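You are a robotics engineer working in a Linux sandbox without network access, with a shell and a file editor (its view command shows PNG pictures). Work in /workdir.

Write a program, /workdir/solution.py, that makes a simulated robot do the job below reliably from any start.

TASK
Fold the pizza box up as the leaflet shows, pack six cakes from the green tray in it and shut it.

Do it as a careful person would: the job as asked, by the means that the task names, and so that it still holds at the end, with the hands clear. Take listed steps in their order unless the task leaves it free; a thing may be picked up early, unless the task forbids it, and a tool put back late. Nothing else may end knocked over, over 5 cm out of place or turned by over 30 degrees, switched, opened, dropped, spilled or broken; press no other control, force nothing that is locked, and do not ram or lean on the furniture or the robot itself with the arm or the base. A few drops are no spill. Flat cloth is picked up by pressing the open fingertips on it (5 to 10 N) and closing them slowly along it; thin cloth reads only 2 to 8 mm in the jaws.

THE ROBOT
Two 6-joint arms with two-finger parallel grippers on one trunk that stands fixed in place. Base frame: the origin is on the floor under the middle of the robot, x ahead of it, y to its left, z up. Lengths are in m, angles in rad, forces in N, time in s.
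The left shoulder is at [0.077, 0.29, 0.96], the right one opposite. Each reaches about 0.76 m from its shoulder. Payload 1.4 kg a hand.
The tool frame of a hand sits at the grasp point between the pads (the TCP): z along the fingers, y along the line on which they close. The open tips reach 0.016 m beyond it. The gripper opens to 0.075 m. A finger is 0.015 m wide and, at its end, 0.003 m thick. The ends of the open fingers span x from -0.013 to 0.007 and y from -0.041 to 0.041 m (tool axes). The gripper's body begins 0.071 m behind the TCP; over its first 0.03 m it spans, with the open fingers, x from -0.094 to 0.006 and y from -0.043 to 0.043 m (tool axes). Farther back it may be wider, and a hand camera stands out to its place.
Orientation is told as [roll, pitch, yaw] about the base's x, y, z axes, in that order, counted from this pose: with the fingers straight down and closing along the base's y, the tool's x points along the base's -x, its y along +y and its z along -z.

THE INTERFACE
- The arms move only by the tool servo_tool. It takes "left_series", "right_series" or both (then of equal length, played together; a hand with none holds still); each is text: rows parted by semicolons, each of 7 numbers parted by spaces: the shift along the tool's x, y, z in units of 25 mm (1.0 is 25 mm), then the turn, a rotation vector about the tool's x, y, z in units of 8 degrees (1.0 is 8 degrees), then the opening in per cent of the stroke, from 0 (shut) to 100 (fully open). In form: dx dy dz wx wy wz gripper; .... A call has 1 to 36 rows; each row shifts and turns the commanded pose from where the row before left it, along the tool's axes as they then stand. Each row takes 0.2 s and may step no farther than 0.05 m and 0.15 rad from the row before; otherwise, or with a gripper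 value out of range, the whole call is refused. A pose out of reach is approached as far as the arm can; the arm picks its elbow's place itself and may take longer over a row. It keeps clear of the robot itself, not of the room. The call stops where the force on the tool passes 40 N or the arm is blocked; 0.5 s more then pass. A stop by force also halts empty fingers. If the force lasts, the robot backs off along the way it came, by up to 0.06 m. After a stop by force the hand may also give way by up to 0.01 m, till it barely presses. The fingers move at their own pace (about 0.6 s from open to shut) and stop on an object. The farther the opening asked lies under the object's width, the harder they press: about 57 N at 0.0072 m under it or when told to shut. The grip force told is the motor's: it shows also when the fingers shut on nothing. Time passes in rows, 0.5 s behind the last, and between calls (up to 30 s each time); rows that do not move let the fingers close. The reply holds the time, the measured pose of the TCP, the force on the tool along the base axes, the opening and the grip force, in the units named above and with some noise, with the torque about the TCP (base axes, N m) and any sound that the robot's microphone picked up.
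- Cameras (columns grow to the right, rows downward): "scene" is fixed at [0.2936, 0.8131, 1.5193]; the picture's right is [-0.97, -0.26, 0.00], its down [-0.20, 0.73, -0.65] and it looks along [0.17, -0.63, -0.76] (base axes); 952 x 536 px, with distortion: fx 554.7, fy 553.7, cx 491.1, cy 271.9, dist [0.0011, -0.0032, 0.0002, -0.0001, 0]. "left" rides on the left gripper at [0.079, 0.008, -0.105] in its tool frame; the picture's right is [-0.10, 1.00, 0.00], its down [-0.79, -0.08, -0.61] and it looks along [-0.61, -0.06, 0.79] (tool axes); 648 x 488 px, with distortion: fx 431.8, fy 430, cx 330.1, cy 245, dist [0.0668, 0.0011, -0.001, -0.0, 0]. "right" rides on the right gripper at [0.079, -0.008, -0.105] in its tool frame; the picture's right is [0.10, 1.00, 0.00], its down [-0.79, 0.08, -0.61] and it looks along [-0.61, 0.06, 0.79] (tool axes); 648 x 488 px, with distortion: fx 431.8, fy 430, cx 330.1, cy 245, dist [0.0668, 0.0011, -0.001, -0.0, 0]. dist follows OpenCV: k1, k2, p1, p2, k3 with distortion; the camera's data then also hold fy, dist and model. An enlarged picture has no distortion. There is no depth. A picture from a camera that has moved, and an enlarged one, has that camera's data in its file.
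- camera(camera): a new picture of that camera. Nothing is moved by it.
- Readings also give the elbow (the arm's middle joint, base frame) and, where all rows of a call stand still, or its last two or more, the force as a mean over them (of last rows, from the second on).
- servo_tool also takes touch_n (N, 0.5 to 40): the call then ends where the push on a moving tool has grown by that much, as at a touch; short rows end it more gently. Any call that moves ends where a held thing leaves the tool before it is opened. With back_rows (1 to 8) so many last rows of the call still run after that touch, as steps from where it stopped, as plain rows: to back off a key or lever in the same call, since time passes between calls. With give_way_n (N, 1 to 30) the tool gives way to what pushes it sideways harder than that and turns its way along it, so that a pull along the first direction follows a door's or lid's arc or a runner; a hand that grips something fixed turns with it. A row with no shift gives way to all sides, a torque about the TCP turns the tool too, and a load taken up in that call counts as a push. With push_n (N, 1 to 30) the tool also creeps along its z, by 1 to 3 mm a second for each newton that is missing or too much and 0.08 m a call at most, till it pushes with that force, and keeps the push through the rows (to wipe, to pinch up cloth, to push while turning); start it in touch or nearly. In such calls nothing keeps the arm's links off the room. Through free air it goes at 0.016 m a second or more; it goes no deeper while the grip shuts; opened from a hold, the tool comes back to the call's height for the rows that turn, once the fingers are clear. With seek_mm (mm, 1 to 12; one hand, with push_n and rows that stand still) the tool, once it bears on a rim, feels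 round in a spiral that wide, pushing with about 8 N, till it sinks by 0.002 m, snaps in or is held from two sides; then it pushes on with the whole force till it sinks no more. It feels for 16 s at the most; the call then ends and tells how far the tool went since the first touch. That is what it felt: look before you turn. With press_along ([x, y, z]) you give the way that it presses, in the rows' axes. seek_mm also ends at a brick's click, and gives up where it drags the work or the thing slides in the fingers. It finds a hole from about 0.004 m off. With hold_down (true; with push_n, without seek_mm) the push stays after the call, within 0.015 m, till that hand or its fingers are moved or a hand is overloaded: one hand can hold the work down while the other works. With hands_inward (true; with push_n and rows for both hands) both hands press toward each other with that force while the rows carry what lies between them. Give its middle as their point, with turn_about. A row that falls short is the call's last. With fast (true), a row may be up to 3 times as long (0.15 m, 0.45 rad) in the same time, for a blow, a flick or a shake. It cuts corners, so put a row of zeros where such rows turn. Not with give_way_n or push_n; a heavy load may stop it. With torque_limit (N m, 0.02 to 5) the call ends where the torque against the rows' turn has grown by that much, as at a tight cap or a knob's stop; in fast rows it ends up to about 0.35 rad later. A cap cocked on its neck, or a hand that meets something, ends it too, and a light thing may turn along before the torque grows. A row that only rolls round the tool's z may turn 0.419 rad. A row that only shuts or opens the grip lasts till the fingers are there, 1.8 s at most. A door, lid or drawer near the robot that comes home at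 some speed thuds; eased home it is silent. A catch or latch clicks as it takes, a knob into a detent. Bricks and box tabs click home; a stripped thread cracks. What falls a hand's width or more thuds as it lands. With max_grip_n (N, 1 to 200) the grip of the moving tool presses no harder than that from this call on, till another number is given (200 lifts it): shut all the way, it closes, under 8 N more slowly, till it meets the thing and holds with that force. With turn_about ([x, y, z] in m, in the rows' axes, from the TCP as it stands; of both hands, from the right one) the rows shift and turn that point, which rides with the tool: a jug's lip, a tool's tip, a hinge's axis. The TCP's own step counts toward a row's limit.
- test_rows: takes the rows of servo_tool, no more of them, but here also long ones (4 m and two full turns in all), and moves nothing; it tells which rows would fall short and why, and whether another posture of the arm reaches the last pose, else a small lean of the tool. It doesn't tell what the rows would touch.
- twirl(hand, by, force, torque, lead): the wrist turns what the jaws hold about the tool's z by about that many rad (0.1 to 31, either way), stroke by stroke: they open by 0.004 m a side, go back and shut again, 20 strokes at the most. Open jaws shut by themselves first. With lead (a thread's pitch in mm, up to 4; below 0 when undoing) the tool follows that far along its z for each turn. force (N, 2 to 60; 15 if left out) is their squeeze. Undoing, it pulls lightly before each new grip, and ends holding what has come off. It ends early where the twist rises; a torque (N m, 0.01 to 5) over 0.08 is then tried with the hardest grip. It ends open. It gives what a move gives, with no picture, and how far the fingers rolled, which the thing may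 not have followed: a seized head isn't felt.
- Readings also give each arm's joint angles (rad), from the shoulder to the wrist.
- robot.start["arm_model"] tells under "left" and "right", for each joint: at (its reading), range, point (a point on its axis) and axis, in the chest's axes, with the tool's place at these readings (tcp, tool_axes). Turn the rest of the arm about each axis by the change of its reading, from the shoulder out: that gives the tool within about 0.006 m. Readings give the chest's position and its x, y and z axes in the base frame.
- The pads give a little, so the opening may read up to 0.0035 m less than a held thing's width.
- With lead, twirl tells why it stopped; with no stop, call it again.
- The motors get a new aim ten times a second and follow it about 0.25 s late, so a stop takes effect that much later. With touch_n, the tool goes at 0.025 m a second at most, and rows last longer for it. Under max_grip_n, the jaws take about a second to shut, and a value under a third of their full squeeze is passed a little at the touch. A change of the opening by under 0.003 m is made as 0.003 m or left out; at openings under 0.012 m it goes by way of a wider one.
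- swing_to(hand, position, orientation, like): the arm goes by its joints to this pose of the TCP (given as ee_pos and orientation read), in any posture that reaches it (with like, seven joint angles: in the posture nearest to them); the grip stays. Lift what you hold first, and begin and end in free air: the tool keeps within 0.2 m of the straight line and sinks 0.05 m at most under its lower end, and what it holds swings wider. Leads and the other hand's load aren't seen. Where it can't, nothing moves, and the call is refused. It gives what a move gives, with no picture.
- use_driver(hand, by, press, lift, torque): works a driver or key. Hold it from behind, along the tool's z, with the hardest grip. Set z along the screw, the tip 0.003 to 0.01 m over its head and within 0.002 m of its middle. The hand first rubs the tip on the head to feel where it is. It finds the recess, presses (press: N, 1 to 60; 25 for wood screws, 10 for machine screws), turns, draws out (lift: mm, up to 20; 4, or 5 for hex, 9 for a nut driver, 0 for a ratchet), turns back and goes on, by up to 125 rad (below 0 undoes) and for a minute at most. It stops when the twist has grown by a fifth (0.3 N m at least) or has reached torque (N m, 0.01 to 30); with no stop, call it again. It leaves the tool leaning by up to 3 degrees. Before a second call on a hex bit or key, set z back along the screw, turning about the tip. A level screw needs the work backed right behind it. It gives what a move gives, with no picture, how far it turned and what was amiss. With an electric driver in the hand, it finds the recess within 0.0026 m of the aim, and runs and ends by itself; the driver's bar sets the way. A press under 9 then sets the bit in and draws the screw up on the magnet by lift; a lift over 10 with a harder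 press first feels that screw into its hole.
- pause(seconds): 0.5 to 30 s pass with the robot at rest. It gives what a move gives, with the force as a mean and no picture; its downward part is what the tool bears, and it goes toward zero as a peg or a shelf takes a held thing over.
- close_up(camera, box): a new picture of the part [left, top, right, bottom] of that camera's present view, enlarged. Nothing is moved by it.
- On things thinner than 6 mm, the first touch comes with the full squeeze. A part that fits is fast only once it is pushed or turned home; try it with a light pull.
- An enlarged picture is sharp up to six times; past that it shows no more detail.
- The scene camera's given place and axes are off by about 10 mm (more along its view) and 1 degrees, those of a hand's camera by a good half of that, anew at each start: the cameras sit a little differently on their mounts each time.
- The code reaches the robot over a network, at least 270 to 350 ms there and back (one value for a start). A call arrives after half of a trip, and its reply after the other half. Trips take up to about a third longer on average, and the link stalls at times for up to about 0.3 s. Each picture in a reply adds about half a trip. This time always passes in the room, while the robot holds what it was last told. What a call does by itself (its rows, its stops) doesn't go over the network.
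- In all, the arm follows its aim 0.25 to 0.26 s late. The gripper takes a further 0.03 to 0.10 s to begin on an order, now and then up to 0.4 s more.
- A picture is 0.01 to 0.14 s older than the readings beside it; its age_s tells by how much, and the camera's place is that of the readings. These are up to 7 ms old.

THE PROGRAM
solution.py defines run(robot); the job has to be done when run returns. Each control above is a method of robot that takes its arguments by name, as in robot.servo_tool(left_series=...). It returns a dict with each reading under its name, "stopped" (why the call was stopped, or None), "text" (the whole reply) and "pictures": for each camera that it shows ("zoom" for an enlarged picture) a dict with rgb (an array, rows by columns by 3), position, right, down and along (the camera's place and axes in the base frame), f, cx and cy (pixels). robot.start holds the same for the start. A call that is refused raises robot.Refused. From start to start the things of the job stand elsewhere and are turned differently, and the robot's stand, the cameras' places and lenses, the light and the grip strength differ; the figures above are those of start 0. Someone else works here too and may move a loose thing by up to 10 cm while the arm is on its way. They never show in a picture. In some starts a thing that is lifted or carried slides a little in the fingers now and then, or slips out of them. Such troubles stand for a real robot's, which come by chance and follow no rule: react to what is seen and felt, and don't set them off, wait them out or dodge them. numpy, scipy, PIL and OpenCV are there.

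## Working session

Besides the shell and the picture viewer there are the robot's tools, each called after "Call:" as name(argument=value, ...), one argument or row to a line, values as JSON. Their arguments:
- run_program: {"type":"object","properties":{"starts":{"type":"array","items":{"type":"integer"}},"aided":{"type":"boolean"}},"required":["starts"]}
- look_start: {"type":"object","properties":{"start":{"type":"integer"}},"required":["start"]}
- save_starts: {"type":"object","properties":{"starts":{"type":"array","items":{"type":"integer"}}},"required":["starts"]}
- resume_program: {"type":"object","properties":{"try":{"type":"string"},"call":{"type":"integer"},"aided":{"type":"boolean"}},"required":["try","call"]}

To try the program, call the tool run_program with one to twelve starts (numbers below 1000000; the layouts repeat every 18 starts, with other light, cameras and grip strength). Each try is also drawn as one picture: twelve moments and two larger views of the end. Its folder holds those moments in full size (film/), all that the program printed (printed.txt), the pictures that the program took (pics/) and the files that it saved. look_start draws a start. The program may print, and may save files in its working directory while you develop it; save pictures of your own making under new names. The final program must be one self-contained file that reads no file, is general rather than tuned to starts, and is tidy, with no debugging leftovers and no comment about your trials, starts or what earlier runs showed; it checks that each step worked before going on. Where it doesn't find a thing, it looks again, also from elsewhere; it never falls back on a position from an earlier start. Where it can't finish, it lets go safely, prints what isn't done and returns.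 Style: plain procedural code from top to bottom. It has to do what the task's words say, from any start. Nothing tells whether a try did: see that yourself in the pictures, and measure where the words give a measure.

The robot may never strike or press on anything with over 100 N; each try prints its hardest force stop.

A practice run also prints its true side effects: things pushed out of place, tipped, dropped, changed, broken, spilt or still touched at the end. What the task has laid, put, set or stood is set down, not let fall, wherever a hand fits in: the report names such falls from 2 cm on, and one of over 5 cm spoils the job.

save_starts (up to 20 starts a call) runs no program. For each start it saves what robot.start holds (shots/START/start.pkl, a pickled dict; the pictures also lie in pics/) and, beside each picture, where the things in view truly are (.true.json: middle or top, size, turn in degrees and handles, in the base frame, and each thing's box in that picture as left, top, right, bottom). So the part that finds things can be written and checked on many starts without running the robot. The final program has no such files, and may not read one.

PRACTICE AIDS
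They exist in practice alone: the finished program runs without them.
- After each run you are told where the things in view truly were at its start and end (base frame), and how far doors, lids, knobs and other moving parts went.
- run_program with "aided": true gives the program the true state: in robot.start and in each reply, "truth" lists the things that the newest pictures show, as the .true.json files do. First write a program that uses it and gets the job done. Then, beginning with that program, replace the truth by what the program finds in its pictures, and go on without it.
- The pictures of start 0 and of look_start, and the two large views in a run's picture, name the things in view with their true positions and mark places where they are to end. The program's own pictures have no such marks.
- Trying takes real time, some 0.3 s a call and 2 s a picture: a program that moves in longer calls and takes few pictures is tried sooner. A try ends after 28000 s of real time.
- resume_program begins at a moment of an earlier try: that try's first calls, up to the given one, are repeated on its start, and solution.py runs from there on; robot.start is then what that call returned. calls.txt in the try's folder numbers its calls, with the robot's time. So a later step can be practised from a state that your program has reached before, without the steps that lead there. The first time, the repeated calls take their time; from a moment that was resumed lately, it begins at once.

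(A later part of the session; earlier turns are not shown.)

```bash
cd /workdir && cat dev/two.py
```

```text
SPRINGBACK = [0, 13, 17, 29, 40, 54, 71, 102, 119, 144, 160], [0, 0, 3, 10, 16, 24, 34, 51, 63, 79, 94]
CREASE_MOMENT = 1.3
ROLL = 35


class Trouble(Exception):
    pass


def springs_back(name, peak):
    X[name] = np.maximum(X[name], np.interp(peak, *SPRINGBACK))


def lift(hand, height=0.075):
    aim = pose(*S['aim', hand][:3])
    above = raised(hand, aim, max(height, aim[0][2] - TABLE + 0.04))
    make_room(hand, above)
    go(hand, aim, above)


def hovering(hand, aim, distance=0.08):
    return eased(hand, pose(aim[0] - aim[1][:, 2] * distance, *aim[1:3]))


def hardest(hand, aim, direction, most=18.0):
    """The hardest push this way that the soft arm gives at this pose without taking itself for blocked."""
    (a, A, *_), (b, B, *_) = (strained(hand, pose(*aim[:3], unit(direction) * force)) for force in (0, 10))
    return unit(direction) * min(most, 1.0 / np.linalg.norm(b - a), 3.6 / Rotation.from_matrix(A.T @ B).magnitude())


def stances(hand, spots, against, angles={}):
    """Poses in which the shut fingers can press on the card at these spots, each with its merit."""
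    frames, found = panel_frames(angles), []
    for spot in spots:
        point = on_box(*(*spot, 0.003)[:3])
        out = outward(hand, point)
        for back, sideways, roll in itertools.product((-15, 0, 15, 28, 40), (-30, -15, 0, 15, 30), range(-100, 101, 40)):
            aim = pose(point, rot(cross(out, UP), back) @ rot(out, sideways) @ rot(UP, roll) @ facing(-out))
            reach = margin(hand, aim)
            if reach > 0.05:
                balls = spheres(hand, aim)
                room = min(off_card(balls[2:], frames), 0.015) + min(off_trunk(balls, 0.1), 0.02) + min((balls[14:, 2] - balls[14:, 3]).min() - TABLE, 0.05)
                if room > 0.06 and off_card(balls[2:], frames) > 0.004:
                    aim = pose(*aim[:3], against + hardest(hand, aim, -UP))
                    found.append((min(reach, 0.25) * 0.15 - np.hypot(back, sideways) * 0.0002 + 2 * room - 0.003 * aim[3][2], aim))
    return found


def team_up(works, spots, against, angles):
    """The best pair of a work, given as (hand, merit, poses, particulars), and a hold for the other hand."""
    pairs, frames = [], panel_frames()
    for hand in {work[0] for work in works}:
        holder = other(hand)
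        holds = [(merit, aim, claimed(holder, raised(holder, aim, 0.075)), np.vstack([claimed(holder, aim), spheres(holder, aim)]))
                 for merit, aim in stances(holder, spots, against, angles)]
        rated = [(merit + np.interp(margin(hand, *poses), [-1, 0.04, 0.2], [-2, 0.012, 0.06]) + 3 * min(off_card(spheres(hand, poses[1])[8:], frames), 0.012), poses, how)
                 for worker, merit, poses, how in works if worker == hand]
        for merit, poses, how in sorted(rated, key=lambda work: -work[0])[:14]:
            waiting, busy = claimed(hand, poses[0]), np.vstack([balls(hand, p) for p in poses for balls in (claimed, spheres)[:1 + p[3].any()]])
            merit += 2 * min(min(off_trunk(spheres(hand, p), 0.05) for p in poses), 0.02)
            for worth, aim, over, down in holds:
                spin = max(abs(cross(p[0] - aim[0], p[3])[2]) for p in poses)
                room = min(apart(over, waiting), apart(down, busy), 0.045)
                pairs.append((merit + worth + 3 * room - 0.2 * max(spin - 0.25, 0), hand, how, aim, poses))
    _, hand, how, aim, poses = max(pairs, key=lambda pair: pair[0])
    plan_info(hand, how, aim, poses)
    return hand, how, aim, poses[0]


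def press(hand, aim):
    go(hand, raised(hand, aim, aim[0][2] - TABLE + 0.015))
    return go(hand, pose(*aim[:3]), pose(*aim[:3], UP * aim[3][2] * 0.7), aim, step=0.006)


def get_ready(works, spots, against=np.zeros(3), angles={}):
    """Brings both hands over their places and looks; returns the working hand, the particulars of its work and the hold."""
    hand, how, stance, first = team_up(works, spots, against, angles)
    travel(hand, first)
    travel(other(hand), raised(other(hand), stance, max(0.075, stance[0][2] - TABLE + 0.03)))
    look()
    return hand, how, stance


def drag(place):
    """Both hands press on the card and slide it to this place (x, y, turn)."""
    def path(aim):
        start, turn = box_frame()[0], place[2] - X['box'][2]
        points = [start + k * (np.array([*place[:2], TABLE]) - start) + turned(UP * turn * k) @ (aim[0] - start) for k in np.linspace(0, 1.3, 16)]
        pull = (points[-1] - points[0]) / max(np.linalg.norm(points[-1] - points[0]), 0.03)
        return [eased(hand, pose(point, aim[1], 0, (0.4 * pull - UP) * 8), limit=20) for point in points]

    hand = 'left'
    works = [(hand, merit, [raised(hand, aim, 0.075), *path(aim)[::15]], aim) for merit, aim in stances(hand, [(-0.04, 0.15), (-0.04, 0.19)], np.zeros(3))]
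    _, first, second = get_ready(works, [(-0.05, -0.02), (-0.02, -0.02)])
    paths = {}
    for hand, aim in zip(HANDS, (first, second)):
        paths[hand] = path(aim)
        press(hand, pose(*aim[:3], -UP * 8))
    play({hand: through(hand, path[:1]) [-1:] + path + path[-1:] * 3 for hand, path in paths.items()}); show('dragged', HANDS)
    X['box'] = np.array(place, float)
    play({hand: [pose(*path[-1][:3], -UP * 4)] * 2 for hand, path in paths.items()})
    let_go()


def section(name, place, sign, sideways, way=1):
    """An upright plane across a crease of the base: a point under the crease, the way outward, the axes of a tool that closes in it."""
    outline = PANELS[name][1]
    along = unit(outline[1] - outline[0])
    out = box_frame()[1] @ cross(UP, along) * way
    R = rot(out, sideways) @ facing(sign * cross(out, UP))
    return on_box(*((outline[0] + outline[1]) / 2 + np.abs(along) * place)[:2], max(-0.006 * R[2, 0], 0.01 * R[2, 0])), out, R


def finger(plane, s, z, push=0.0, down=0.0, gap=0.07, lean=4.0, which=1):
    """The pose that has the outer fingertip (or the inner one) at s beyond the crease and z over the table, and pushes inward and down."""
    point, out, R = plane
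    T = rot(cross(UP, out), lean)
    return pose(point + out * s + UP * z - which * T @ out * gap / 2, T @ R, gap, -out * push - UP * down)


def fingertip(hand, plane, which=1):
    """Where that fingertip has got to in the plane."""
    point, out, _ = plane
    tip, R = measured(hand)
    tip = tip - FLEX * S['aim', hand][3][:3] + which * R[:, 1] * np.sign(R[:, 1] @ out) * S['reply'][hand + '_grip_width'] / 2
    return np.array([out, UP]) @ (tip - point)


def catch_path(plane, width, force, resistance, top):
    """Carries an edge up by friction till the crease has given way."""
    path = []
    for a in np.radians(top) * np.linspace(0, 1, 23) ** 1.35:
        along, across = force * np.cos(a), resistance * min(1, 0.12 + a / 0.24)
        path.append(finger(plane, width * np.cos(a), width * np.sin(a), along * np.cos(a) + across * np.sin(a), along * np.sin(a) - across * np.cos(a)))
    return path


def feel_table(hand, plane, s):
    """Sets the outer finger on the table and returns the plane with the height that it felt."""
    go(hand, finger(plane, s, 0.015))
    go(hand, finger(plane, s, 0), finger(plane, s, 0, 0, 4), step=0.006, wait=1); info('table', hand, plane)
    return plane[0] + UP * np.clip(fingertip(hand, plane)[1], -0.006, 0.008), *plane[1:]


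def catch_edge(name, width, way, force, top, spots, onward=lambda plane: [], angles={}):
    """Lifts the edge that lies this far from a crease, outward or across the base, while the other hand holds the card down beyond it."""
    resistance = CREASE_MOMENT * np.linalg.norm(np.diff(PANELS[name][1][:2], axis=0)) / width + 0.2
    works = []
    for hand, *how in itertools.product(HANDS, (-0.045, -0.015, 0.015), (-1, 1), range(-36, 37, 6), [way]):
        plane = section(name, *how)
        poses = [eased(hand, finger(plane, width + 0.01, 0.08)), *catch_path(plane, width, force, resistance, top)[::11], *onward(plane)[::-5]]
        works.append((hand, -0.001 * abs(how[2]) - 0.1 * abs(how[0]), poses, how))
    hand, how, stance = get_ready(works, spots, plane[1] * force * 0.45, angles)
    press(other(hand), stance)
    point, out, R = plane = feel_table(hand, section(name, *how), width + 0.01)
    go(hand, finger(plane, width, 0, 3, 2), finger(plane, width, 0, force, 2), step=0.005, wait=2); info('edge', hand, plane)
    plane = point + out * np.clip(fingertip(hand, plane)[0] - width, -0.006, 0.006), out, R
    path = catch_path(plane, width, force, resistance, top)
    play({hand: path}); info('carried', hand, plane)
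    return hand, plane, path


def break_side(where):
    """Breaks a side's crease: one hand holds that side flat, the other lifts the opposite edge of the blank."""
    name, width, sign = where + ' side', 0.2539, 1 if where == 'far' else -1
    hand, plane, path = catch_edge(name, width, -1, 6, 33, [(sign * 0.119, v) for v in (-0.06, -0.035, -0.01, 0.015)])
    s, z = fingertip(hand, plane)
    if np.hypot(s, z) > width - 0.013:
        springs_back(name, np.degrees(np.arctan2(z, s)))
        play({hand: path[-2:4:-2] + [finger(plane, width + 0.012, 0.012)]})
    let_go(); true_angles(); show('broken r%.0f' % (np.hypot(s, z) * 1000))


def sweep_pose(plane, width, angle, resistance):
    """Holds a flap at this angle: up to upright with the finger's face behind its edge, from there with the tip on its back."""
    a = np.radians(angle)
    depth = np.interp(angle, [90, 130], [0.014, 0.009])
    if angle <= 90:
        push = resistance * np.interp(angle, [20, 90], [1.6, 1])
        return finger(plane, width * np.cos(a) + 0.001, max(0.002, width * np.sin(a) - depth), push, (push * np.sin(a) - resistance) * np.cos(a),
                      np.interp(angle, [50, 90], [0.07, 0.03]))
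    radius, force = width - depth, resistance * width / (width - depth)
    return finger(plane, radius * np.cos(a) + HALF_CARD * np.sin(a), HALF_CARD + radius * np.sin(a) - HALF_CARD * np.cos(a),
                  force * np.sin(a), -force * np.cos(a), 0.03)


def last_push(hand, plane, width, peak, resistance):
    """A side that is to stay upright has to be pressed hard against its stop."""
    aim = sweep_pose(plane, width, peak, resistance)
    return pose(*aim[:3], hardest(hand, aim, -0.42 * plane[1] - UP, 15.0)) if peak > 130 else aim


def raise_flap(name, width, peak, places, spots):
    """Raises a flap of the base whose edge is off the table while the other hand holds the base down."""
    resistance = CREASE_MOMENT * np.linalg.norm(np.diff(PANELS[name][1][:2], axis=0)) / width
    works = []
    for hand, *how in itertools.product(HANDS, places, (-1, 1), range(-36, 37, 6)):
        plane = section(name, *how)
        poses = [eased(hand, finger(plane, width + 0.01, 0.08)), finger(plane, 0.02, width + 0.035, gap=0.04), *(sweep_pose(plane, width, a, resistance) for a in (10, 50, 90)), last_push(hand, plane, width, peak, resistance)]
        works.append((hand, -0.001 * abs(how[2]) - 0.1 * abs(how[0]), poses, how))
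    hand, how, stance = get_ready(works, spots, plane[1] * resistance * 0.7)
    press(other(hand), stance)
    now = X[name][0]
    plane = feel_table(hand, section(name, *how), width * np.cos(np.radians(now)) + 0.01)
    go(hand, *(sweep_pose(plane, width, a, resistance * min(1, 0.1 + (a - now) / 25)) for a in np.linspace(now, min(peak - 6, 138), 24)),
       last_push(hand, plane, width, peak, resistance), step=0.02, wait=3)
    for _ in range(4):
        if peak > 130 and fingertip(hand, plane)[1] > 0.0245:
            info('dwell', hand, plane); go(hand, S['aim', hand], wait=2)
    s, z = fingertip(hand, plane)
    reached = np.degrees(np.arctan2(z - HALF_CARD, s) - HALF_CARD / width); info('reached %.0f F%.0f' % (reached, np.linalg.norm(S['aim', hand][3])), hand, plane)
    springs_back(name, reached)
    now = X[name][0]
    go(hand, *(sweep_pose(plane, width, a, resistance * k) for a, k in zip(np.linspace(reached, min(now, 90), 6), np.linspace(1, 0, 6))),
       finger(plane, width * np.cos(np.radians(now)) + 0.014, width * np.sin(np.radians(now)) - 0.008, gap=0.04)); info('off', hand, plane)
    let_go(); true_angles(); show(name)


def let_go():
    hands = sorted(HANDS, key=lambda hand: -S['aim', hand][3][2])
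    go(hands[1], pose(*S['aim', hands[1]][:3], -UP * 3))
    for hand in hands:
        lift(hand)


def fold_side(where):
    sign = 1 if where == 'near' else -1
    raise_flap(where + ' side', 0.0509, 148, (-0.045, -0.015, 0.015), [(sign * u, v) for u in (0.055,) for v in (-0.06, -0.035, -0.01, 0.015)])


def grasping(hand, name, point, R, gap, angles):
    """The pose of a hand that holds a panel by its faces; point and axes are told for the flat blank."""
    turns, shifts = panel_frames(angles)
    k = NAMES.index(name)
    return eased(hand, pose(turns[k] @ point + shifts[k], turns[k] @ R, gap), limit=10)


def bend_tab(name, point, directions, spots, gap=0.035, leanings=({},)):
    """The left hand takes a panel by its faces, with the fingers in one of these directions, and turns it in as far as goes with that.
    Meanwhile it may lean the panels that bear it to other angles."""
    hand, outline = 'left', PANELS[name][1]
    axis, point = unit(outline[1] - outline[0]), np.array([*point, HALF_CARD])

    def holding(R, angle, leaning, part=1.0):
        angles = {other: X[other][0] + (goal - X[other][0]) * min(1, part) for other, goal in leaning.items()}
        return grasping(hand, name, point + R[:, 0] * 0.004, R, 0, {name: angle, **angles})

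    def path(R, ahead, peak, leaning, n):
        first, start = grasping(hand, name, point + R[:, 0] * 0.004, rot(axis, ahead) @ R, gap, {}), X[name][0] + max(ahead, 0)
        return [hovering(hand, first, 0.06), first, *(holding(R, start + (peak - start) * k, leaning, 1.5 * k) for k in np.linspace(0, 1, n))]

    works = []
    for (rank, (into, peak)), sign, ahead, (give, leaning) in itertools.product(enumerate(directions), (-1, 1), (0, -12, 12, 24, 36), enumerate(leanings)):
        R = np.array([cross(sign * UP, into), sign * UP, into]).T
        if 'wing' not in name or R[0, 0] * point[0] < 0 or abs(into[0]) > 0.3:
            works.append((hand, 0.003 * peak - 0.0005 * abs(ahead) - 0.004 * (rank + give), path(R, ahead, peak, leaning, 6), (R, ahead, peak, leaning, rank, give, sign)))
    hand, (R, ahead, peak, leaning, *_), stance = get_ready(works, spots)
    press(other(hand), stance)
    poses = path(R, ahead, peak, leaning, 21)
    settle(hand, hovering(hand, poses[1], 0.03))
    go(hand, poses[1], step=0.01, wait=1)
    go(hand, poses[2], wait=4); show('grip', [hand])
    go(hand, *poses[3:], turn=0.14, wait=2); picture('right'); show('peak', [hand])
    springs_back(name, peak)
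    poses = [holding(R, angle, leaning) for angle in np.linspace(peak, X[name][0], 10)]
    go(hand, *poses, turn=0.14)
    go(hand, pose(*poses[-1][:2], 0.045 if leaning else 0.025), wait=2)
    go(hand, hovering(hand, S['aim', hand], 0.09 if leaning else 0.035))
    let_go()
< truncated lines 272-300 >
...ign * (lead * np.cos(tilt) - down * np.sin(tilt))
        R = np.array([x, cross(z, x), z]).T
        aim = grasping(hand, parent, (front + back) / 2 - R @ [0.006 if sign > 0 else -0.013, 0, -0.008], R, np.linalg.norm(front - back), {})
        return pose(*aim[:3], panel_frames()[0][NAMES.index(parent)] @ inward * knot[4])

    works = [(hand, -0.001 * abs(how[1] - (0 if how[0] > 0 else 38)), [pinching(*how, knots[0], 0.06), *(pinching(*how, knot) for knot in knots)], how)
             for how in [(1, tilt) for tilt in (-12, -6, 0, 12, 24)] + [(-1, tilt) for tilt in (24, 31, 38)]]
    hand, how, stance = get_ready(works, spots)
    press(other(hand), stance)
    settle(hand, pinching(*how, knots[0], 0.03))
    go(hand, pinching(*how, knots[0]), step=0.01, wait=1); show('beside', [hand])
    for a, b in zip(knots, knots[1:]):
        go(hand, *(pinching(*how, knot) for knot in along_knots([a, b], 5)[1:]), wait=1); picture('right'); show('pinch', [hand])
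    springs_back(name, 168)
    tip, R, gap, _ = S['aim', hand]
    go(hand, pose(tip + panel_frames()[0][NAMES.index(parent)][:, 2] * 0.022, R, OPEN), step=0.006, wait=1)
    go(hand, hovering(hand, S['aim', hand], 0.09 if parent == 'lid' else 0.04))
    let_go()


def square_ear(where):
    knots = [(-28, 28, -8, -8, 0), (0, 33, 24, -8, 0.5), (16, 32, 34, 0, 2), (30, 23, 39, 0, 1.5), (32, 10, 33, 0, 0.5)]
    pinch_tab(where + ' back ear', 0.143, (-1 if where == 'far' else 1, 0, 0), knots, WALL_TOP)


def fold_wing(where):
    u, name = 1 if where == 'far' else -1, where + ' wing'
    grips = [(rot(UP, -u * tilt) @ [0, -1, 0], peak) for tilt, peak in ((27, 140), (6, 140), (0, 140), (-6, 135), (20, 125), (0, 125), (0, 110), (-6, 110))]
    bend_tab(name, (u * 0.126, 0.25), grips, FLOOR, 0.055, [{}, {'lid': X['lid'][0] + 22}, {'lid': X['lid'][0] - 15}])
    inspect(name)
    edge = -43 * np.cos(np.radians(X[name][0]))
    knots = [(edge - 9, 30, edge + 12, -12, 0), (0, 33, 24, -8, 1.5), (14, 33, 32, 0, 3), (21, 26, 30, 0, 3), (25, 17, 28, 0, 2), (26, 9, 26, 0, 1)]
    pinch_tab(name, 0.257, (0, -1, 0), knots, FLOOR)
    inspect(name)


def fold_lid_flap():
    bend_tab('lid flap', (0, 0.305), [(rot(UP, tilt) @ [0, -1, 0], 125) for tilt in (0, 20, -20, 40, -40)], WALL_TOP, 0.055,
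             [{'lid': slope - X['back wall'][0]} for slope in (55, 45, 35)])
    inspect('flap')


def tip_base(name):
    """Breaks the crease of the front or back wall: one hand holds that wall flat, the other lifts the base by a side."""
    v = 1 if name == 'back wall' else -1

    def path(hand, where, place, sign, tilt):
        u = 1 if where == 'far' else -1
        R = rot(UP, tilt) @ np.array([(0, -sign * u, 0), (0, 0, sign), (-u, 0, 0)]).T
        tip, R = grasping(hand, where + ' side', np.array([u * 0.132, place, HALF_CARD]), R, 0, {})[:2]
        point, out, _ = section(name, 0, 1, 0)
        turns = [(rot(cross(UP, out), a), min(1, a / 14)) for a in np.linspace(0, 40, 13)]
        return [pose(tip, R, 0.035)] + [eased(hand, pose(point + T @ (tip - point), T @ R, 0, T @ UP * 2.8 * k), limit=10) for T, k in turns]

    works = []
    for hand, *how in itertools.product(HANDS, ('near', 'far'), (-0.025 * v, -0.055 * v), (-1, 1), (-30, -15, 0, 15, 30)):
        poses = path(hand, *how)
        works.append((hand, -0.0005 * abs(how[3]), [hovering(hand, poses[0], 0.06), *poses[::5], poses[-1]], how))
    hand, how, stance = get_ready(works, [(0, v * 0.099)])
    press(other(hand), stance)
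    poses = path(hand, *how)
    go(hand, hovering(hand, poses[0], 0.04), poses[0], step=0.02, wait=1)
    go(hand, poses[1], wait=3); show('grip', [hand])
    go(hand, *poses[1:], wait=2); show('tipped', [hand])
    springs_back(name, 27)
    go(hand, *poses[-2:0:-1])
    go(hand, poses[0], wait=2)
    let_go(); true_angles(); show(name)


def raise_front():
    tip_base('front wall')
    raise_flap('front wall', 0.1065, 90, (-0.02, 0, 0.02), [(u, 0.025) for u in (-0.04, -0.015, 0.015, 0.04)])


def roll_pose(plane, wall, fold, moment, gap=0.03):
    """The inner finger holds the inner wall bent over by `fold` from the front wall, pressing as steeply as friction lets it."""
    w, f, radius = np.radians(wall), np.radians(wall + fold), 0.044
    steep = f + np.radians(np.interp(fold, [0, 25, 80, 105], [0, 17, 17, 5]))
    return finger(plane, 0.051 * np.cos(w) + radius * np.cos(f) + 0.003 * np.sin(f), HALF_CARD + 0.051 * np.sin(w) + radius * np.sin(f) - HALF_CARD * np.cos(f),
                  moment / radius * np.sin(steep), -moment / radius * np.cos(steep), gap, np.interp(wall + fold, [110, 165], [10, -8]), -1)


def tuck_pose(plane, fold):
    """Bends the inner wall down by this angle with the inner finger while the outer one backs the front wall."""
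    f = np.radians(fold)
    s = -0.004 - 0.037 * np.cos(f) - HALF_CARD * np.sin(f)
    return finger(plane, s, 0.0525 - 0.037 * np.sin(f) + HALF_CARD * np.cos(f), np.interp(fold, [0, 25, 50], [-1, -2, 0]), np.interp(fold, [0, 45, 80], [8.5, 6, 3]),
                  np.interp(fold, [25, 50], [0.016, 0.003]) - s, np.interp(fold, [0, 25], [-8, 0]), -1)


def roll_path(plane):
    """Breaks the wall top's crease against the ears, lets them spring back, and rolls the inner wall over them and down."""
    now, width = X['front wall'][0], 0.1065
    path = [finger(plane, width * np.cos(np.radians(now)) + 0.022, width * np.sin(np.radians(now)) - 0.016, 0, 0, 0.03, 10, -1)]
    for knots, n in [([(now + 5, 0, 0.02), (86, 5, 0.13)], 8), ([(88, 10, 0.18), (91, 27, 0.28), (90, 70, 0.29)], 12),
                     ([(88, 62, 0.2), (66, 36, 0.06)], 4), ([(70, 44, 0.1), (80, 72, 0.28), (80, 102, 0.36, 0.055)], 12)]:
        path += [roll_pose(plane, *knot) for knot in along_knots([(*knot, 0.03)[:4] for knot in knots], n)]
    return path + [tuck_pose(plane, fold) for fold in np.linspace(5, 80, 16)]


def roll_front():
    works = []
    for hand, *how in itertools.product(HANDS, (-0.03, 0, 0.03), (-1, 1), range(-42, 43, 6)):
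        path = roll_path(section('front wall', *how))
        works.append((hand, -0.001 * abs(how[2]) - 0.1 * abs(how[0]), [raised(hand, path[0], 0.12)] + path[::9] + path[-1:], how))
    hand, how, stance = get_ready(works, [(u, v) for u in (-0.05, 0, 0.05) for v in (0.02, 0.04)], box_frame()[1][:, 1] * -2)
    plane = section('front wall', *how)
    press(other(hand), stance)
    path = roll_path(plane)
    go(hand, raised(hand, path[0], 0.12), path[0], wait=1); info('behind', hand, plane, -1)
    for i in range(1, len(path), 4):
        go(hand, *path[i:i + 4]); info('roll %.0f' % (S['reply'][hand + '_grip_width'] * 1000), hand, plane, -1)
    seat_tabs(hand, plane)


def seat_tabs(hand, plane):
    """One hand pinches the double wall and lets it slip while the other presses on its top, till the tabs click into their slots."""
    holder, pinch = other(hand), finger(plane, -0.0035, 0.015, 0, 2, 0.004, 0, 0)
    go(hand, pinch, wait=5); info('shut %.1f' % (S['reply'][hand + '_grip_width'] * 1000), hand, plane, -1)
    busy = claimed(hand, pinch)
    options = [(merit + 0.06 * abs(aim[1][:, 0] @ plane[1]) + 3 * min(apart(claimed(holder, p), busy) for p in (aim, raised(holder, aim, 0.08))).clip(None, 0.045), aim)
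               for merit, aim in stances(holder, [(u, -0.077, 0.055) for u in (-0.07, -0.045, 0.045, 0.07)], np.zeros(3))]
    stance = max(options, key=lambda option: option[0])[1]
    plan_info(hand, [], stance, [pinch])
    lift(holder, 0.08)
    travel(holder, raised(holder, stance, 0.08))
    press(holder, stance)
    S['clicks'] = 0
    for _ in range(4):
        go(hand, pinch, wait=3)
        go(hand, pose(*pinch[:2], 0.022, pinch[3][:3]), wait=4); show('slipped')
        if S['clicks'] >= 2:
            break
    let_go(); true_angles(); show('seated')


def holding_lid(plane, wall, lid, gap=0.0, depth=0.065, pull=0.0, push=0.0):
    """Holds the lid by its faces from above, pulls along it and pushes across it; the plane is that of the lid's crease in the flat blank."""
    w, a, radius = np.radians(wall), np.radians(wall + lid), 0.1963 - depth
    return finger(plane, 0.051 * (np.cos(w) - 1) + radius * np.cos(a), HALF_CARD + 0.051 * np.sin(w) + radius * np.sin(a),
                  push * np.sin(a) - pull * np.cos(a), -push * np.cos(a) - pull * np.sin(a), gap, 90 - wall - lid, 0)


def lid_pull(plane):
    """The lid's crease is the weaker one, so the back wall is raised by a pull along the lid."""
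    return [holding_lid(plane, wall, 100 - 0.85 * wall, 0, 0.065, np.interp(wall, [10, 30, 70], [2, 4, 4.5]), np.interp(wall, [10, 70], [0.5, 2])) for wall in range(10, 71, 4)]


def raise_lid():
    width, resistance = 0.1963, 1.0
    hand, plane, _ = catch_edge('lid', width, 1, 7, 62, [(u, v) for u in (-0.07, -0.055, -0.04) for v in (0.005, 0.02)], lid_pull, {'back wall': 65, 'lid': 45})
    go(hand, eased(hand, finger(plane, 0.13, 0.19)), finger(plane, 0.21, 0.13), finger(plane, 0.21, 0.03)); info('freed', hand, plane)
    go(hand, *(sweep_pose(plane, width, a, resistance) for a in np.linspace(12, 112, 24)), step=0.015, wait=1); picture('right'); info('swept', hand, plane)
    go(hand, holding_lid(plane, 8, 90, 0.03), step=0.012)
    path = lid_pull(plane)
    go(hand, holding_lid(plane, 8, 90), wait=4); picture('right'); info('grasped %.1f' % (S['reply'][hand + '_grip_width'] * 1000), hand, plane, 0)
    go(hand, *path, wait=1); picture("right"); info('lid', hand, plane, 0)
    X['back wall'][0], X['lid'][0] = 27, 53
    go(hand, holding_lid(plane, 50, 42), holding_lid(plane, 27, 54), step=0.012)
    go(hand, holding_lid(plane, 27, 54, 0.05), wait=2)
    go(hand, eased(hand, holding_lid(plane, 27, 54, 0.05, -0.025)))
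    go('right', pose(*S['aim', 'right'][:3])); lift('right'); inspect('lid up')


def wall_planes():
    """Planes across the back wall's crease in which the left hand can lie nearly level behind it, each with its merit."""
    for place, sign, sideways in itertools.product((-0.03, 0, 0.03), (-1, 1), range(-30, 31, 6)):
        _, out, R = section('back wall', place, sign, sideways)
        plane = on_box(place, 0.0815), out, R
        poses = [straddle(plane, 22, 0, 0.09), straddle(plane, 45, 0), straddle(plane, 90, 8), straddle(plane, 90, 6, 0, 17)]
        yield min(margin('left', *poses), 0.2) - 0.002 * abs(sideways) - abs(place), plane


def straddle(plane, wall, force, behind=0.0, lean=None):
    """The open hand pushes the back wall with its lower finger, while its upper one is over the lid."""
    lean = lean or np.interp(wall, [22, 50], [67, 75])
    w, steep = np.radians([wall, min(wall + 15, 98)])
    s, z = 0.045 * np.cos(w) + 0.002 * np.sin(w) + behind, HALF_CARD + 0.045 * np.sin(w) - HALF_CARD * np.cos(w) + 0.3 * max(behind - 0.035, 0)
    tip, R, *rest = finger(plane, s, z, force * np.sin(steep), -force * np.cos(steep), OPEN, lean)
    lower, T = plane[0] + plane[1] * s + UP * z, rot(R[:, 2], np.interp(lean, [32, 60], [ROLL, 0]))
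    return lower + T @ (tip - lower), T @ R, *rest


def push_wall():
    """Pushes the back wall upright."""
    hand, now = 'left', max(22, X['back wall'][0])
    works = [(hand, merit, [straddle(plane, now, 0, 0.09), straddle(plane, 45, 2), straddle(plane, 90, 7)], plane) for merit, plane in wall_planes()]
    hand, plane, stance = get_ready(works, FLOOR, box_frame()[1][:, 1] * 2)
    press(other(hand), stance)
    plane = on_box(0, 0.0815) + box_frame()[1][:, 0] * (box_frame()[1][:, 0] @ (plane[0] - on_box(0, 0))), *plane[1:]
    settle(hand, straddle(plane, now, 0, 0.035))
    for walls in ((now,), (now + 10, now + 20), (65, 78), (90,)):
        go(hand, *(straddle(plane, wall, np.interp(wall, [now, 70, 90], [1, 5.5, 8])) for wall in walls), step=0.008, wait=1); picture('right'); info('push', hand, plane)
    X['back wall'][0], X['lid'][0] = 45, 40
    go(hand, straddle(plane, 90, 0, 0.02), straddle(plane, 90, 0, 0.1), step=0.012)
    let_go(); inspect('wall up')


def on_flap(R, slope, flap, force, radius=0.028):
    """The shut fingers push on the back of the lid's flap, bent in by this angle, while the lid slopes up by that one."""
    turns, shifts = panel_frames({'back wall': 89, 'lid': 91 - slope, 'lid flap': flap})
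    k = NAMES.index('lid flap')
    return pose(turns[k] @ [0, 0.2858 + radius, -0.002] + shifts[k], R, 0, box_frame()[1][:, 1] * force)


def shut_lid():
    """The left hand pushes the back wall upright and the lid half down, where its wings lock behind the back ears;
    the right one backs the box meanwhile, then tucks the flap in and presses the lid home."""
    back = max(wall_planes(), key=lambda option: option[0])[1]
    fronts = [section('front wall', 0, sign, sideways) for sign in (-1, 1) for sideways in range(-24, 25, 6)]
    front = max(fronts, key=lambda plane: min(margin('right', finger(plane, 0, 0.03, 0, 0, 0, 38), finger(plane, 0.03, 0.12, 0, 0, 0, 38)), 0.25) - 0.2 * abs(plane[2][2, 0]))

    def backing(force, s=0.002, z=0.03):
        return finger(front, s, z, force, 0.25 * force, 0, 38)

    travel('right', backing(0, 0.03, 0.1))
    settle('right', backing(0, 0.012))
    now = X['back wall'][0]
    travel('left', straddle(back, now, 0, 0.09))
    settle('left', straddle(back, now, 0, 0.035))
    play({'left': through('left', [straddle(back, now, 0)], 0.006), 'right': through('right', [backing(0)], 0.006)}); picture('scene'); info('touch', 'left', back)
    for knots in ([(now, 0, 0, 74), (70, 4.5, 0, 75)], [(70, 4.5, 0, 75), (90, 8, 0, 75)], [(90, 8, 0, 75), (90, 8, 0, 55)], [(90, 8, 0, 55), (90, 7, 0, 31)], [(90, 7, 0, 31), (90, 1.5, 0, 31)]):
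        knots = along_knots(knots, 8) + knots[-1:]
        play({'left': [straddle(back, *knot) for knot in knots], 'right': [backing(max(knot[1] - 1, 0)) for knot in knots]}); picture('scene'); picture('right'); info('shut', 'left', back)
    R = S['aim', 'right'][1]
    go('right', backing(0, 0.045, 0.04), backing(0, 0.045, 0.1), step=0.015)
    settle('right', on_flap(R, 25, 15, 0)); picture('right'); show('over', HANDS)
    for knots in ([(25, 15, 0), (25, 55, 0.3), (25, 80, 2.5)], [(25, 80, 2.5), (21, 112, 5.5)], [(21, 112, 5.5), (11, 106, 5.5)]):
        knots = along_knots(knots, 8) + knots[-1:]
        play({'right': [on_flap(R, *knot) for knot in knots], 'left': [straddle(back, 90, 1 + knot[2], 0, knot[0] + 7) for knot in knots]}); picture('scene'); picture('right'); show('flap', HANDS)
    play({'right': [backing(force, s, 0.061) for force, s in along_knots([(5, -0.012), (0, 0.015)], 6)], 'left': [straddle(back, 90, force, 0, 17) for force in np.linspace(6, 1, 6)]}); picture('right'); show('in', HANDS)
    go('right', backing(0, 0.012, 0.11), backing(0, -0.035, 0.11), backing(0, -0.035, 0.08), step=0.02)
    go('right', finger(front, -0.035, 0.055, 0, 6, 0, 38), step=0.006, wait=2); picture('right'); show('home', HANDS)
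    go('left', straddle(back, 90, 0, 0.015, 17))
    let_go()
    X['back wall'][0] = X['lid'][0] = X['lid flap'][0] = 90
    inspect('shut')
```

```bash
cd /workdir && sed -n 268,303p dev/two.py; cat dev/mot.py
```

```text
    go(hand, *poses, turn=0.14)
    go(hand, pose(*poses[-1][:2], 0.045 if leaning else 0.025), wait=2)
    go(hand, hovering(hand, S['aim', hand], 0.09 if leaning else 0.035))
    let_go()


WALL_TOP = [(u, -0.077, 0.055) for u in (-0.06, -0.03, 0, 0.03, 0.06)]
FLOOR = [(u, v) for u in (-0.06, -0.04, -0.02) for v in (-0.025, -0.01, 0.005)]


def fold_ear(where, end):
    u, v = (1 if where == 'far' else -1), (1 if end == 'back' else -1)
    spots = [(-u * 0.07, -0.17), (-u * 0.03, -0.17)] if end == 'front' else WALL_TOP
    bend_tab('%s %s ear' % (where, end), (u * 0.127, v * 0.116), [(rot(UP, -u * v * tilt) @ [-u, 0, 0], 148) for tilt in (0, 12, -12, 24)], spots)


def along_knots(knots, n):
    return [[np.interp(k, np.arange(len(knots)), column) for column in zip(*knots)] for k in np.linspace(0, len(knots) - 1, n)]


def pinch_tab(name, level, down, knots, spots):
    """Folds a tab that is half bent in flat against the panel that bears it, between the fingers of the left hand.
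    They point along `down` and meet the card at `level`, both told for the flat blank. A knot tells for the finger on the tab
    and for the one behind the panel how far it is in from the crease and up from the panel (mm), and the hand's push."""
    hand, (parent, outline) = 'left', PANELS[name]
    inward, down = cross(unit(outline[1] - outline[0]), UP), np.array(down, float)
    corner = outline[0] * [1, 1, 0] + down * (-level - outline[0] @ down)

    def pinching(sign, tilt, knot, rise=0.0):
        front, back = (corner - down * rise + (inward * i + UP * h) / 1000 for i, h in (knot[:2], knot[2:4]))
        lead = cross(down, unit(front - back))
        lead, tilt = lead * np.sign(lead @ inward), np.radians(tilt)
        z, x = down * np.cos(tilt) + lead * np.sin(tilt), sign * (lead * np.cos(tilt) - down * np.sin(tilt))
        R = np.array([x, cross(z, x), z]).T
        aim = grasping(hand, parent, (front + back) / 2 - R @ [0.006 if sign > 0 else -0.013, 0, -0.008], R, np.linalg.norm(front - back), {})
        return pose(*aim[:3], panel_frames()[0][NAMES.index(parent)] @ inward * knot[4])


S = {'left end': 0.65}
FRICTION = np.array([0.0035, 0.015, 0.011, 0.012, 0.009, 0.008])
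FLEX = np.array([0.0005, 0.0005, 0.00025])


def pose(tip, R, grip=0.0, push=(0, 0, 0), twist=(0, 0, 0)):
    """What a hand is to do: fingertip place, axes, opening (m), and the force and torque it is to exert."""
    return np.array(tip, float), R, grip, np.array([*push, *twist], float)


def measured(hand):
    return true_pose(hand, *read_pose(S['reply'], hand))


def resync(hand, grip):
    S['aim', hand] = pose(*measured(hand), grip)
    S['sent', hand] = read_pose(S['reply'], hand)
    S['slack', hand], S['trim', hand] = np.zeros(6), np.zeros(3)


def begin(robot):
    S['robot'], S['reply'] = robot, robot.start
    for hand in HANDS:
        resync(hand, min(0.075, robot.start[hand + '_grip_width']))


def readings(hand, aim):
    """The joint readings at which the hand truly is at this pose, and their margin to a limit."""
    q, margin = joints(hand, aim[0] - X[hand][6:9], aim[1])
    q = q - X[hand][:6]
    return q, min(margin + 0.1, joints(hand, *chain(hand, q)[:2])[1])


def strained(hand, aim, slack=0.0):
    """The pose to ask of the soft arm so that it comes to `aim` and pushes as wanted there."""
    q = readings(hand, (aim[0] + FLEX * aim[3][:3], aim[1]))[0]
    tip, _, points, axes = chain(hand, q)
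    torque = np.cross(axes, tip - points) @ aim[3][:3] + axes @ aim[3][3:]
    return pose(*chain(hand, q + torque / STIFFNESS + slack)[:2], aim[2])


def command(hand, aim):
    moved = readings(hand, aim)[0] - readings(hand, S['aim', hand])[0]
    S['slack', hand] = np.clip(S['slack', hand] + 3 * moved, -FRICTION, FRICTION)
    return strained(hand, (aim[0] + S['trim', hand], *aim[1:]), S['slack', hand])[:2]


def between(a, b, step, turn):
    w = Rotation.from_matrix(a[1].T @ b[1]).as_rotvec()
    n = int(np.ceil(max(1e-6, np.linalg.norm(b[0] - a[0]) / step, np.linalg.norm(w) / turn, np.linalg.norm(b[3][:3] - a[3][:3]) / 3)))
    return [(a[0] + (b[0] - a[0]) * k, a[1] @ Rotation.from_rotvec(w * k).as_matrix(), a[2] + (b[2] - a[2]) * k, a[3] + (b[3] - a[3]) * k)
            for k in np.arange(1, n + 1) / n]


def through(hand, poses, step=0.03, turn=0.1):
    poses = [S['aim', hand], *poses]
    return [p for a, b in zip(poses, poses[1:]) for p in between(a, b, step, turn)]


def row(hand, aim):
    (a, A), (b, B) = S['sent', hand], command(hand, aim)
    shift = A.T @ (b - B @ TIP - a + A @ TIP)
    turn = Rotation.from_matrix(A.T @ B).as_rotvec()
    part = min(1.0, 0.049 / max(np.linalg.norm(shift), 1e-9), 0.148 / max(np.linalg.norm(turn), 1e-9))
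    B = A @ Rotation.from_rotvec(turn * part).as_matrix()
    S['sent', hand], S['aim', hand] = (a - A @ TIP + A @ shift * part + B @ TIP, B), aim
    return ' '.join('%.5f' % x for x in [*shift * part / 0.025, *np.degrees(turn * part) / 8, np.clip(aim[2] / 0.00075, 0, 100)])


def play(paths, carrying=False, **options):
    """Runs the hands along their lists of poses, while a hand that has none keeps up its push; False if the robot stopped or fell short."""
    paths = {hand: paths.get(hand, [S['aim', hand]]) for hand in HANDS if hand in paths or S['aim', hand][3].any()}
    done, n = 0, max(len(path) for path in paths.values())
    paths = {hand: path + path[-1:] * (n - len(path)) for hand, path in paths.items()}
    check(paths)
    while done < n:
        series = {hand + '_series': ';'.join(row(hand, aim) for aim in path[done:done + 36]) for hand, path in paths.items()}
        reply = S['reply'] = S['robot'].servo_tool(**series, **options)
        log()
        S['clicks'] = S.get('clicks', 0) + reply['text'].count('click')
        if reply['stopped'] or 'commanded pose' in reply['text'] or 'out of reach' in reply['text']:
            for hand in HANDS:
                if reply['stopped'] or hand + ' hand' in reply['text']:
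                    resync(hand, S['aim', hand][2])
            slipped = re.search(r'row (\d+).*left the tool', reply['stopped'] or '')
            if carrying or not slipped:
                return False
            rest = {hand: path[done + int(slipped[1]) - 1:] for hand, path in paths.items()}
            return play({hand: path[:1] * 2 + path for hand, path in rest.items()}, **options)
        done += 36
    return True


def go(hand, *poses, step=0.03, turn=0.1, wait=0, **options):
    return play({hand: through(hand, poses, step, turn) + [poses[-1]] * wait}, **options)


def settle(hand, *poses, **options):
    """Goes through these poses in free air and from then on makes up for what the soft arm lies off the last."""
    go(hand, *poses, wait=2, **options)
    S['trim', hand] = np.clip(S['trim', hand] + poses[-1][0] - measured(hand)[0], -0.015, 0.015)


FINGER_BALLS = [(-0.003, 0.003, -0.006, 0.006), (-0.012, 0.007, -0.03, 0.011), (-0.012, 0.012, -0.062, 0.016), (-0.04, 0.01, -0.062, 0.014),
                (-0.072, 0.01, -0.075, 0.013), (-0.01, 0.025, -0.095, 0.018), (-0.075, 0.025, -0.095, 0.018)]
HAND_BALLS = [(x, y, -0.105, 0.021) for x in (-0.014, -0.074) for y in (-0.024, 0.024)] + [
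    (-0.044, 0, -0.135, 0.032), (-0.044, 0, -0.17, 0.034), (0.087, 0, -0.13, 0.024), (0.04, 0, -0.135, 0.01)]


def spheres(hand, aim):
    """Balls (x, y, z, radius) that cover the arm at this pose, from the fingertips to the shoulder."""
    tip, R, gap = aim[:3]
    _, _, points, axes = chain(hand, joints(hand, tip, R)[0])
    balls = np.array([(x, side * (y + gap / 2), z, r) for x, y, z, r in FINGER_BALLS for side in (-1, 1)] + HAND_BALLS)
    balls[:, :3] = tip + balls[:, :3] @ R.T
    arm = [points[4] + axes[4] * 0.05 * np.sign(axes[4] @ (points[1] - points[0] + UP * 0.02))]
    arm += [points[k] + (points[k - 1] - points[k]) * (i + 1) / n for k, n in ((4, 2), (3, 6), (2, 6)) for i in range(n)]
    return np.vstack([balls, np.c_[arm, np.full(len(arm), 0.036)]])


def claimed(hand, aim):
    """The balls where the robot takes the arm to be when it is sent to this pose."""
    return spheres(hand, strained(hand, aim))


def apart(a, b):
    return (cdist(a[:, :3], b[:, :3]) - a[:, 3:] - b[:, 3]).min()


def off_card(balls, frames=None):
    turns, shifts = frames or panel_frames()
    local = np.einsum('kji,nkj->nki', turns, balls[:, None, :3] - shifts)
    return (np.linalg.norm(local - np.clip(local, *BOUNDS), axis=2) - balls[:, 3:]).min()


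def off_trunk(balls, rise=0.0):
    """The room that the balls leave to the trunk's front plate, also while they rise by so much, and to the left end of the work place."""
    plate = np.hypot(np.maximum(balls[:, 0] - 0.16, 0), np.maximum(abs(balls[:, 2] + rise / 2 - 0.865) - 0.025 - rise / 2, 0))
    return (np.minimum(plate, S['left end'] - balls[:, 1]) - balls[:, 3])[:-8].min()
```

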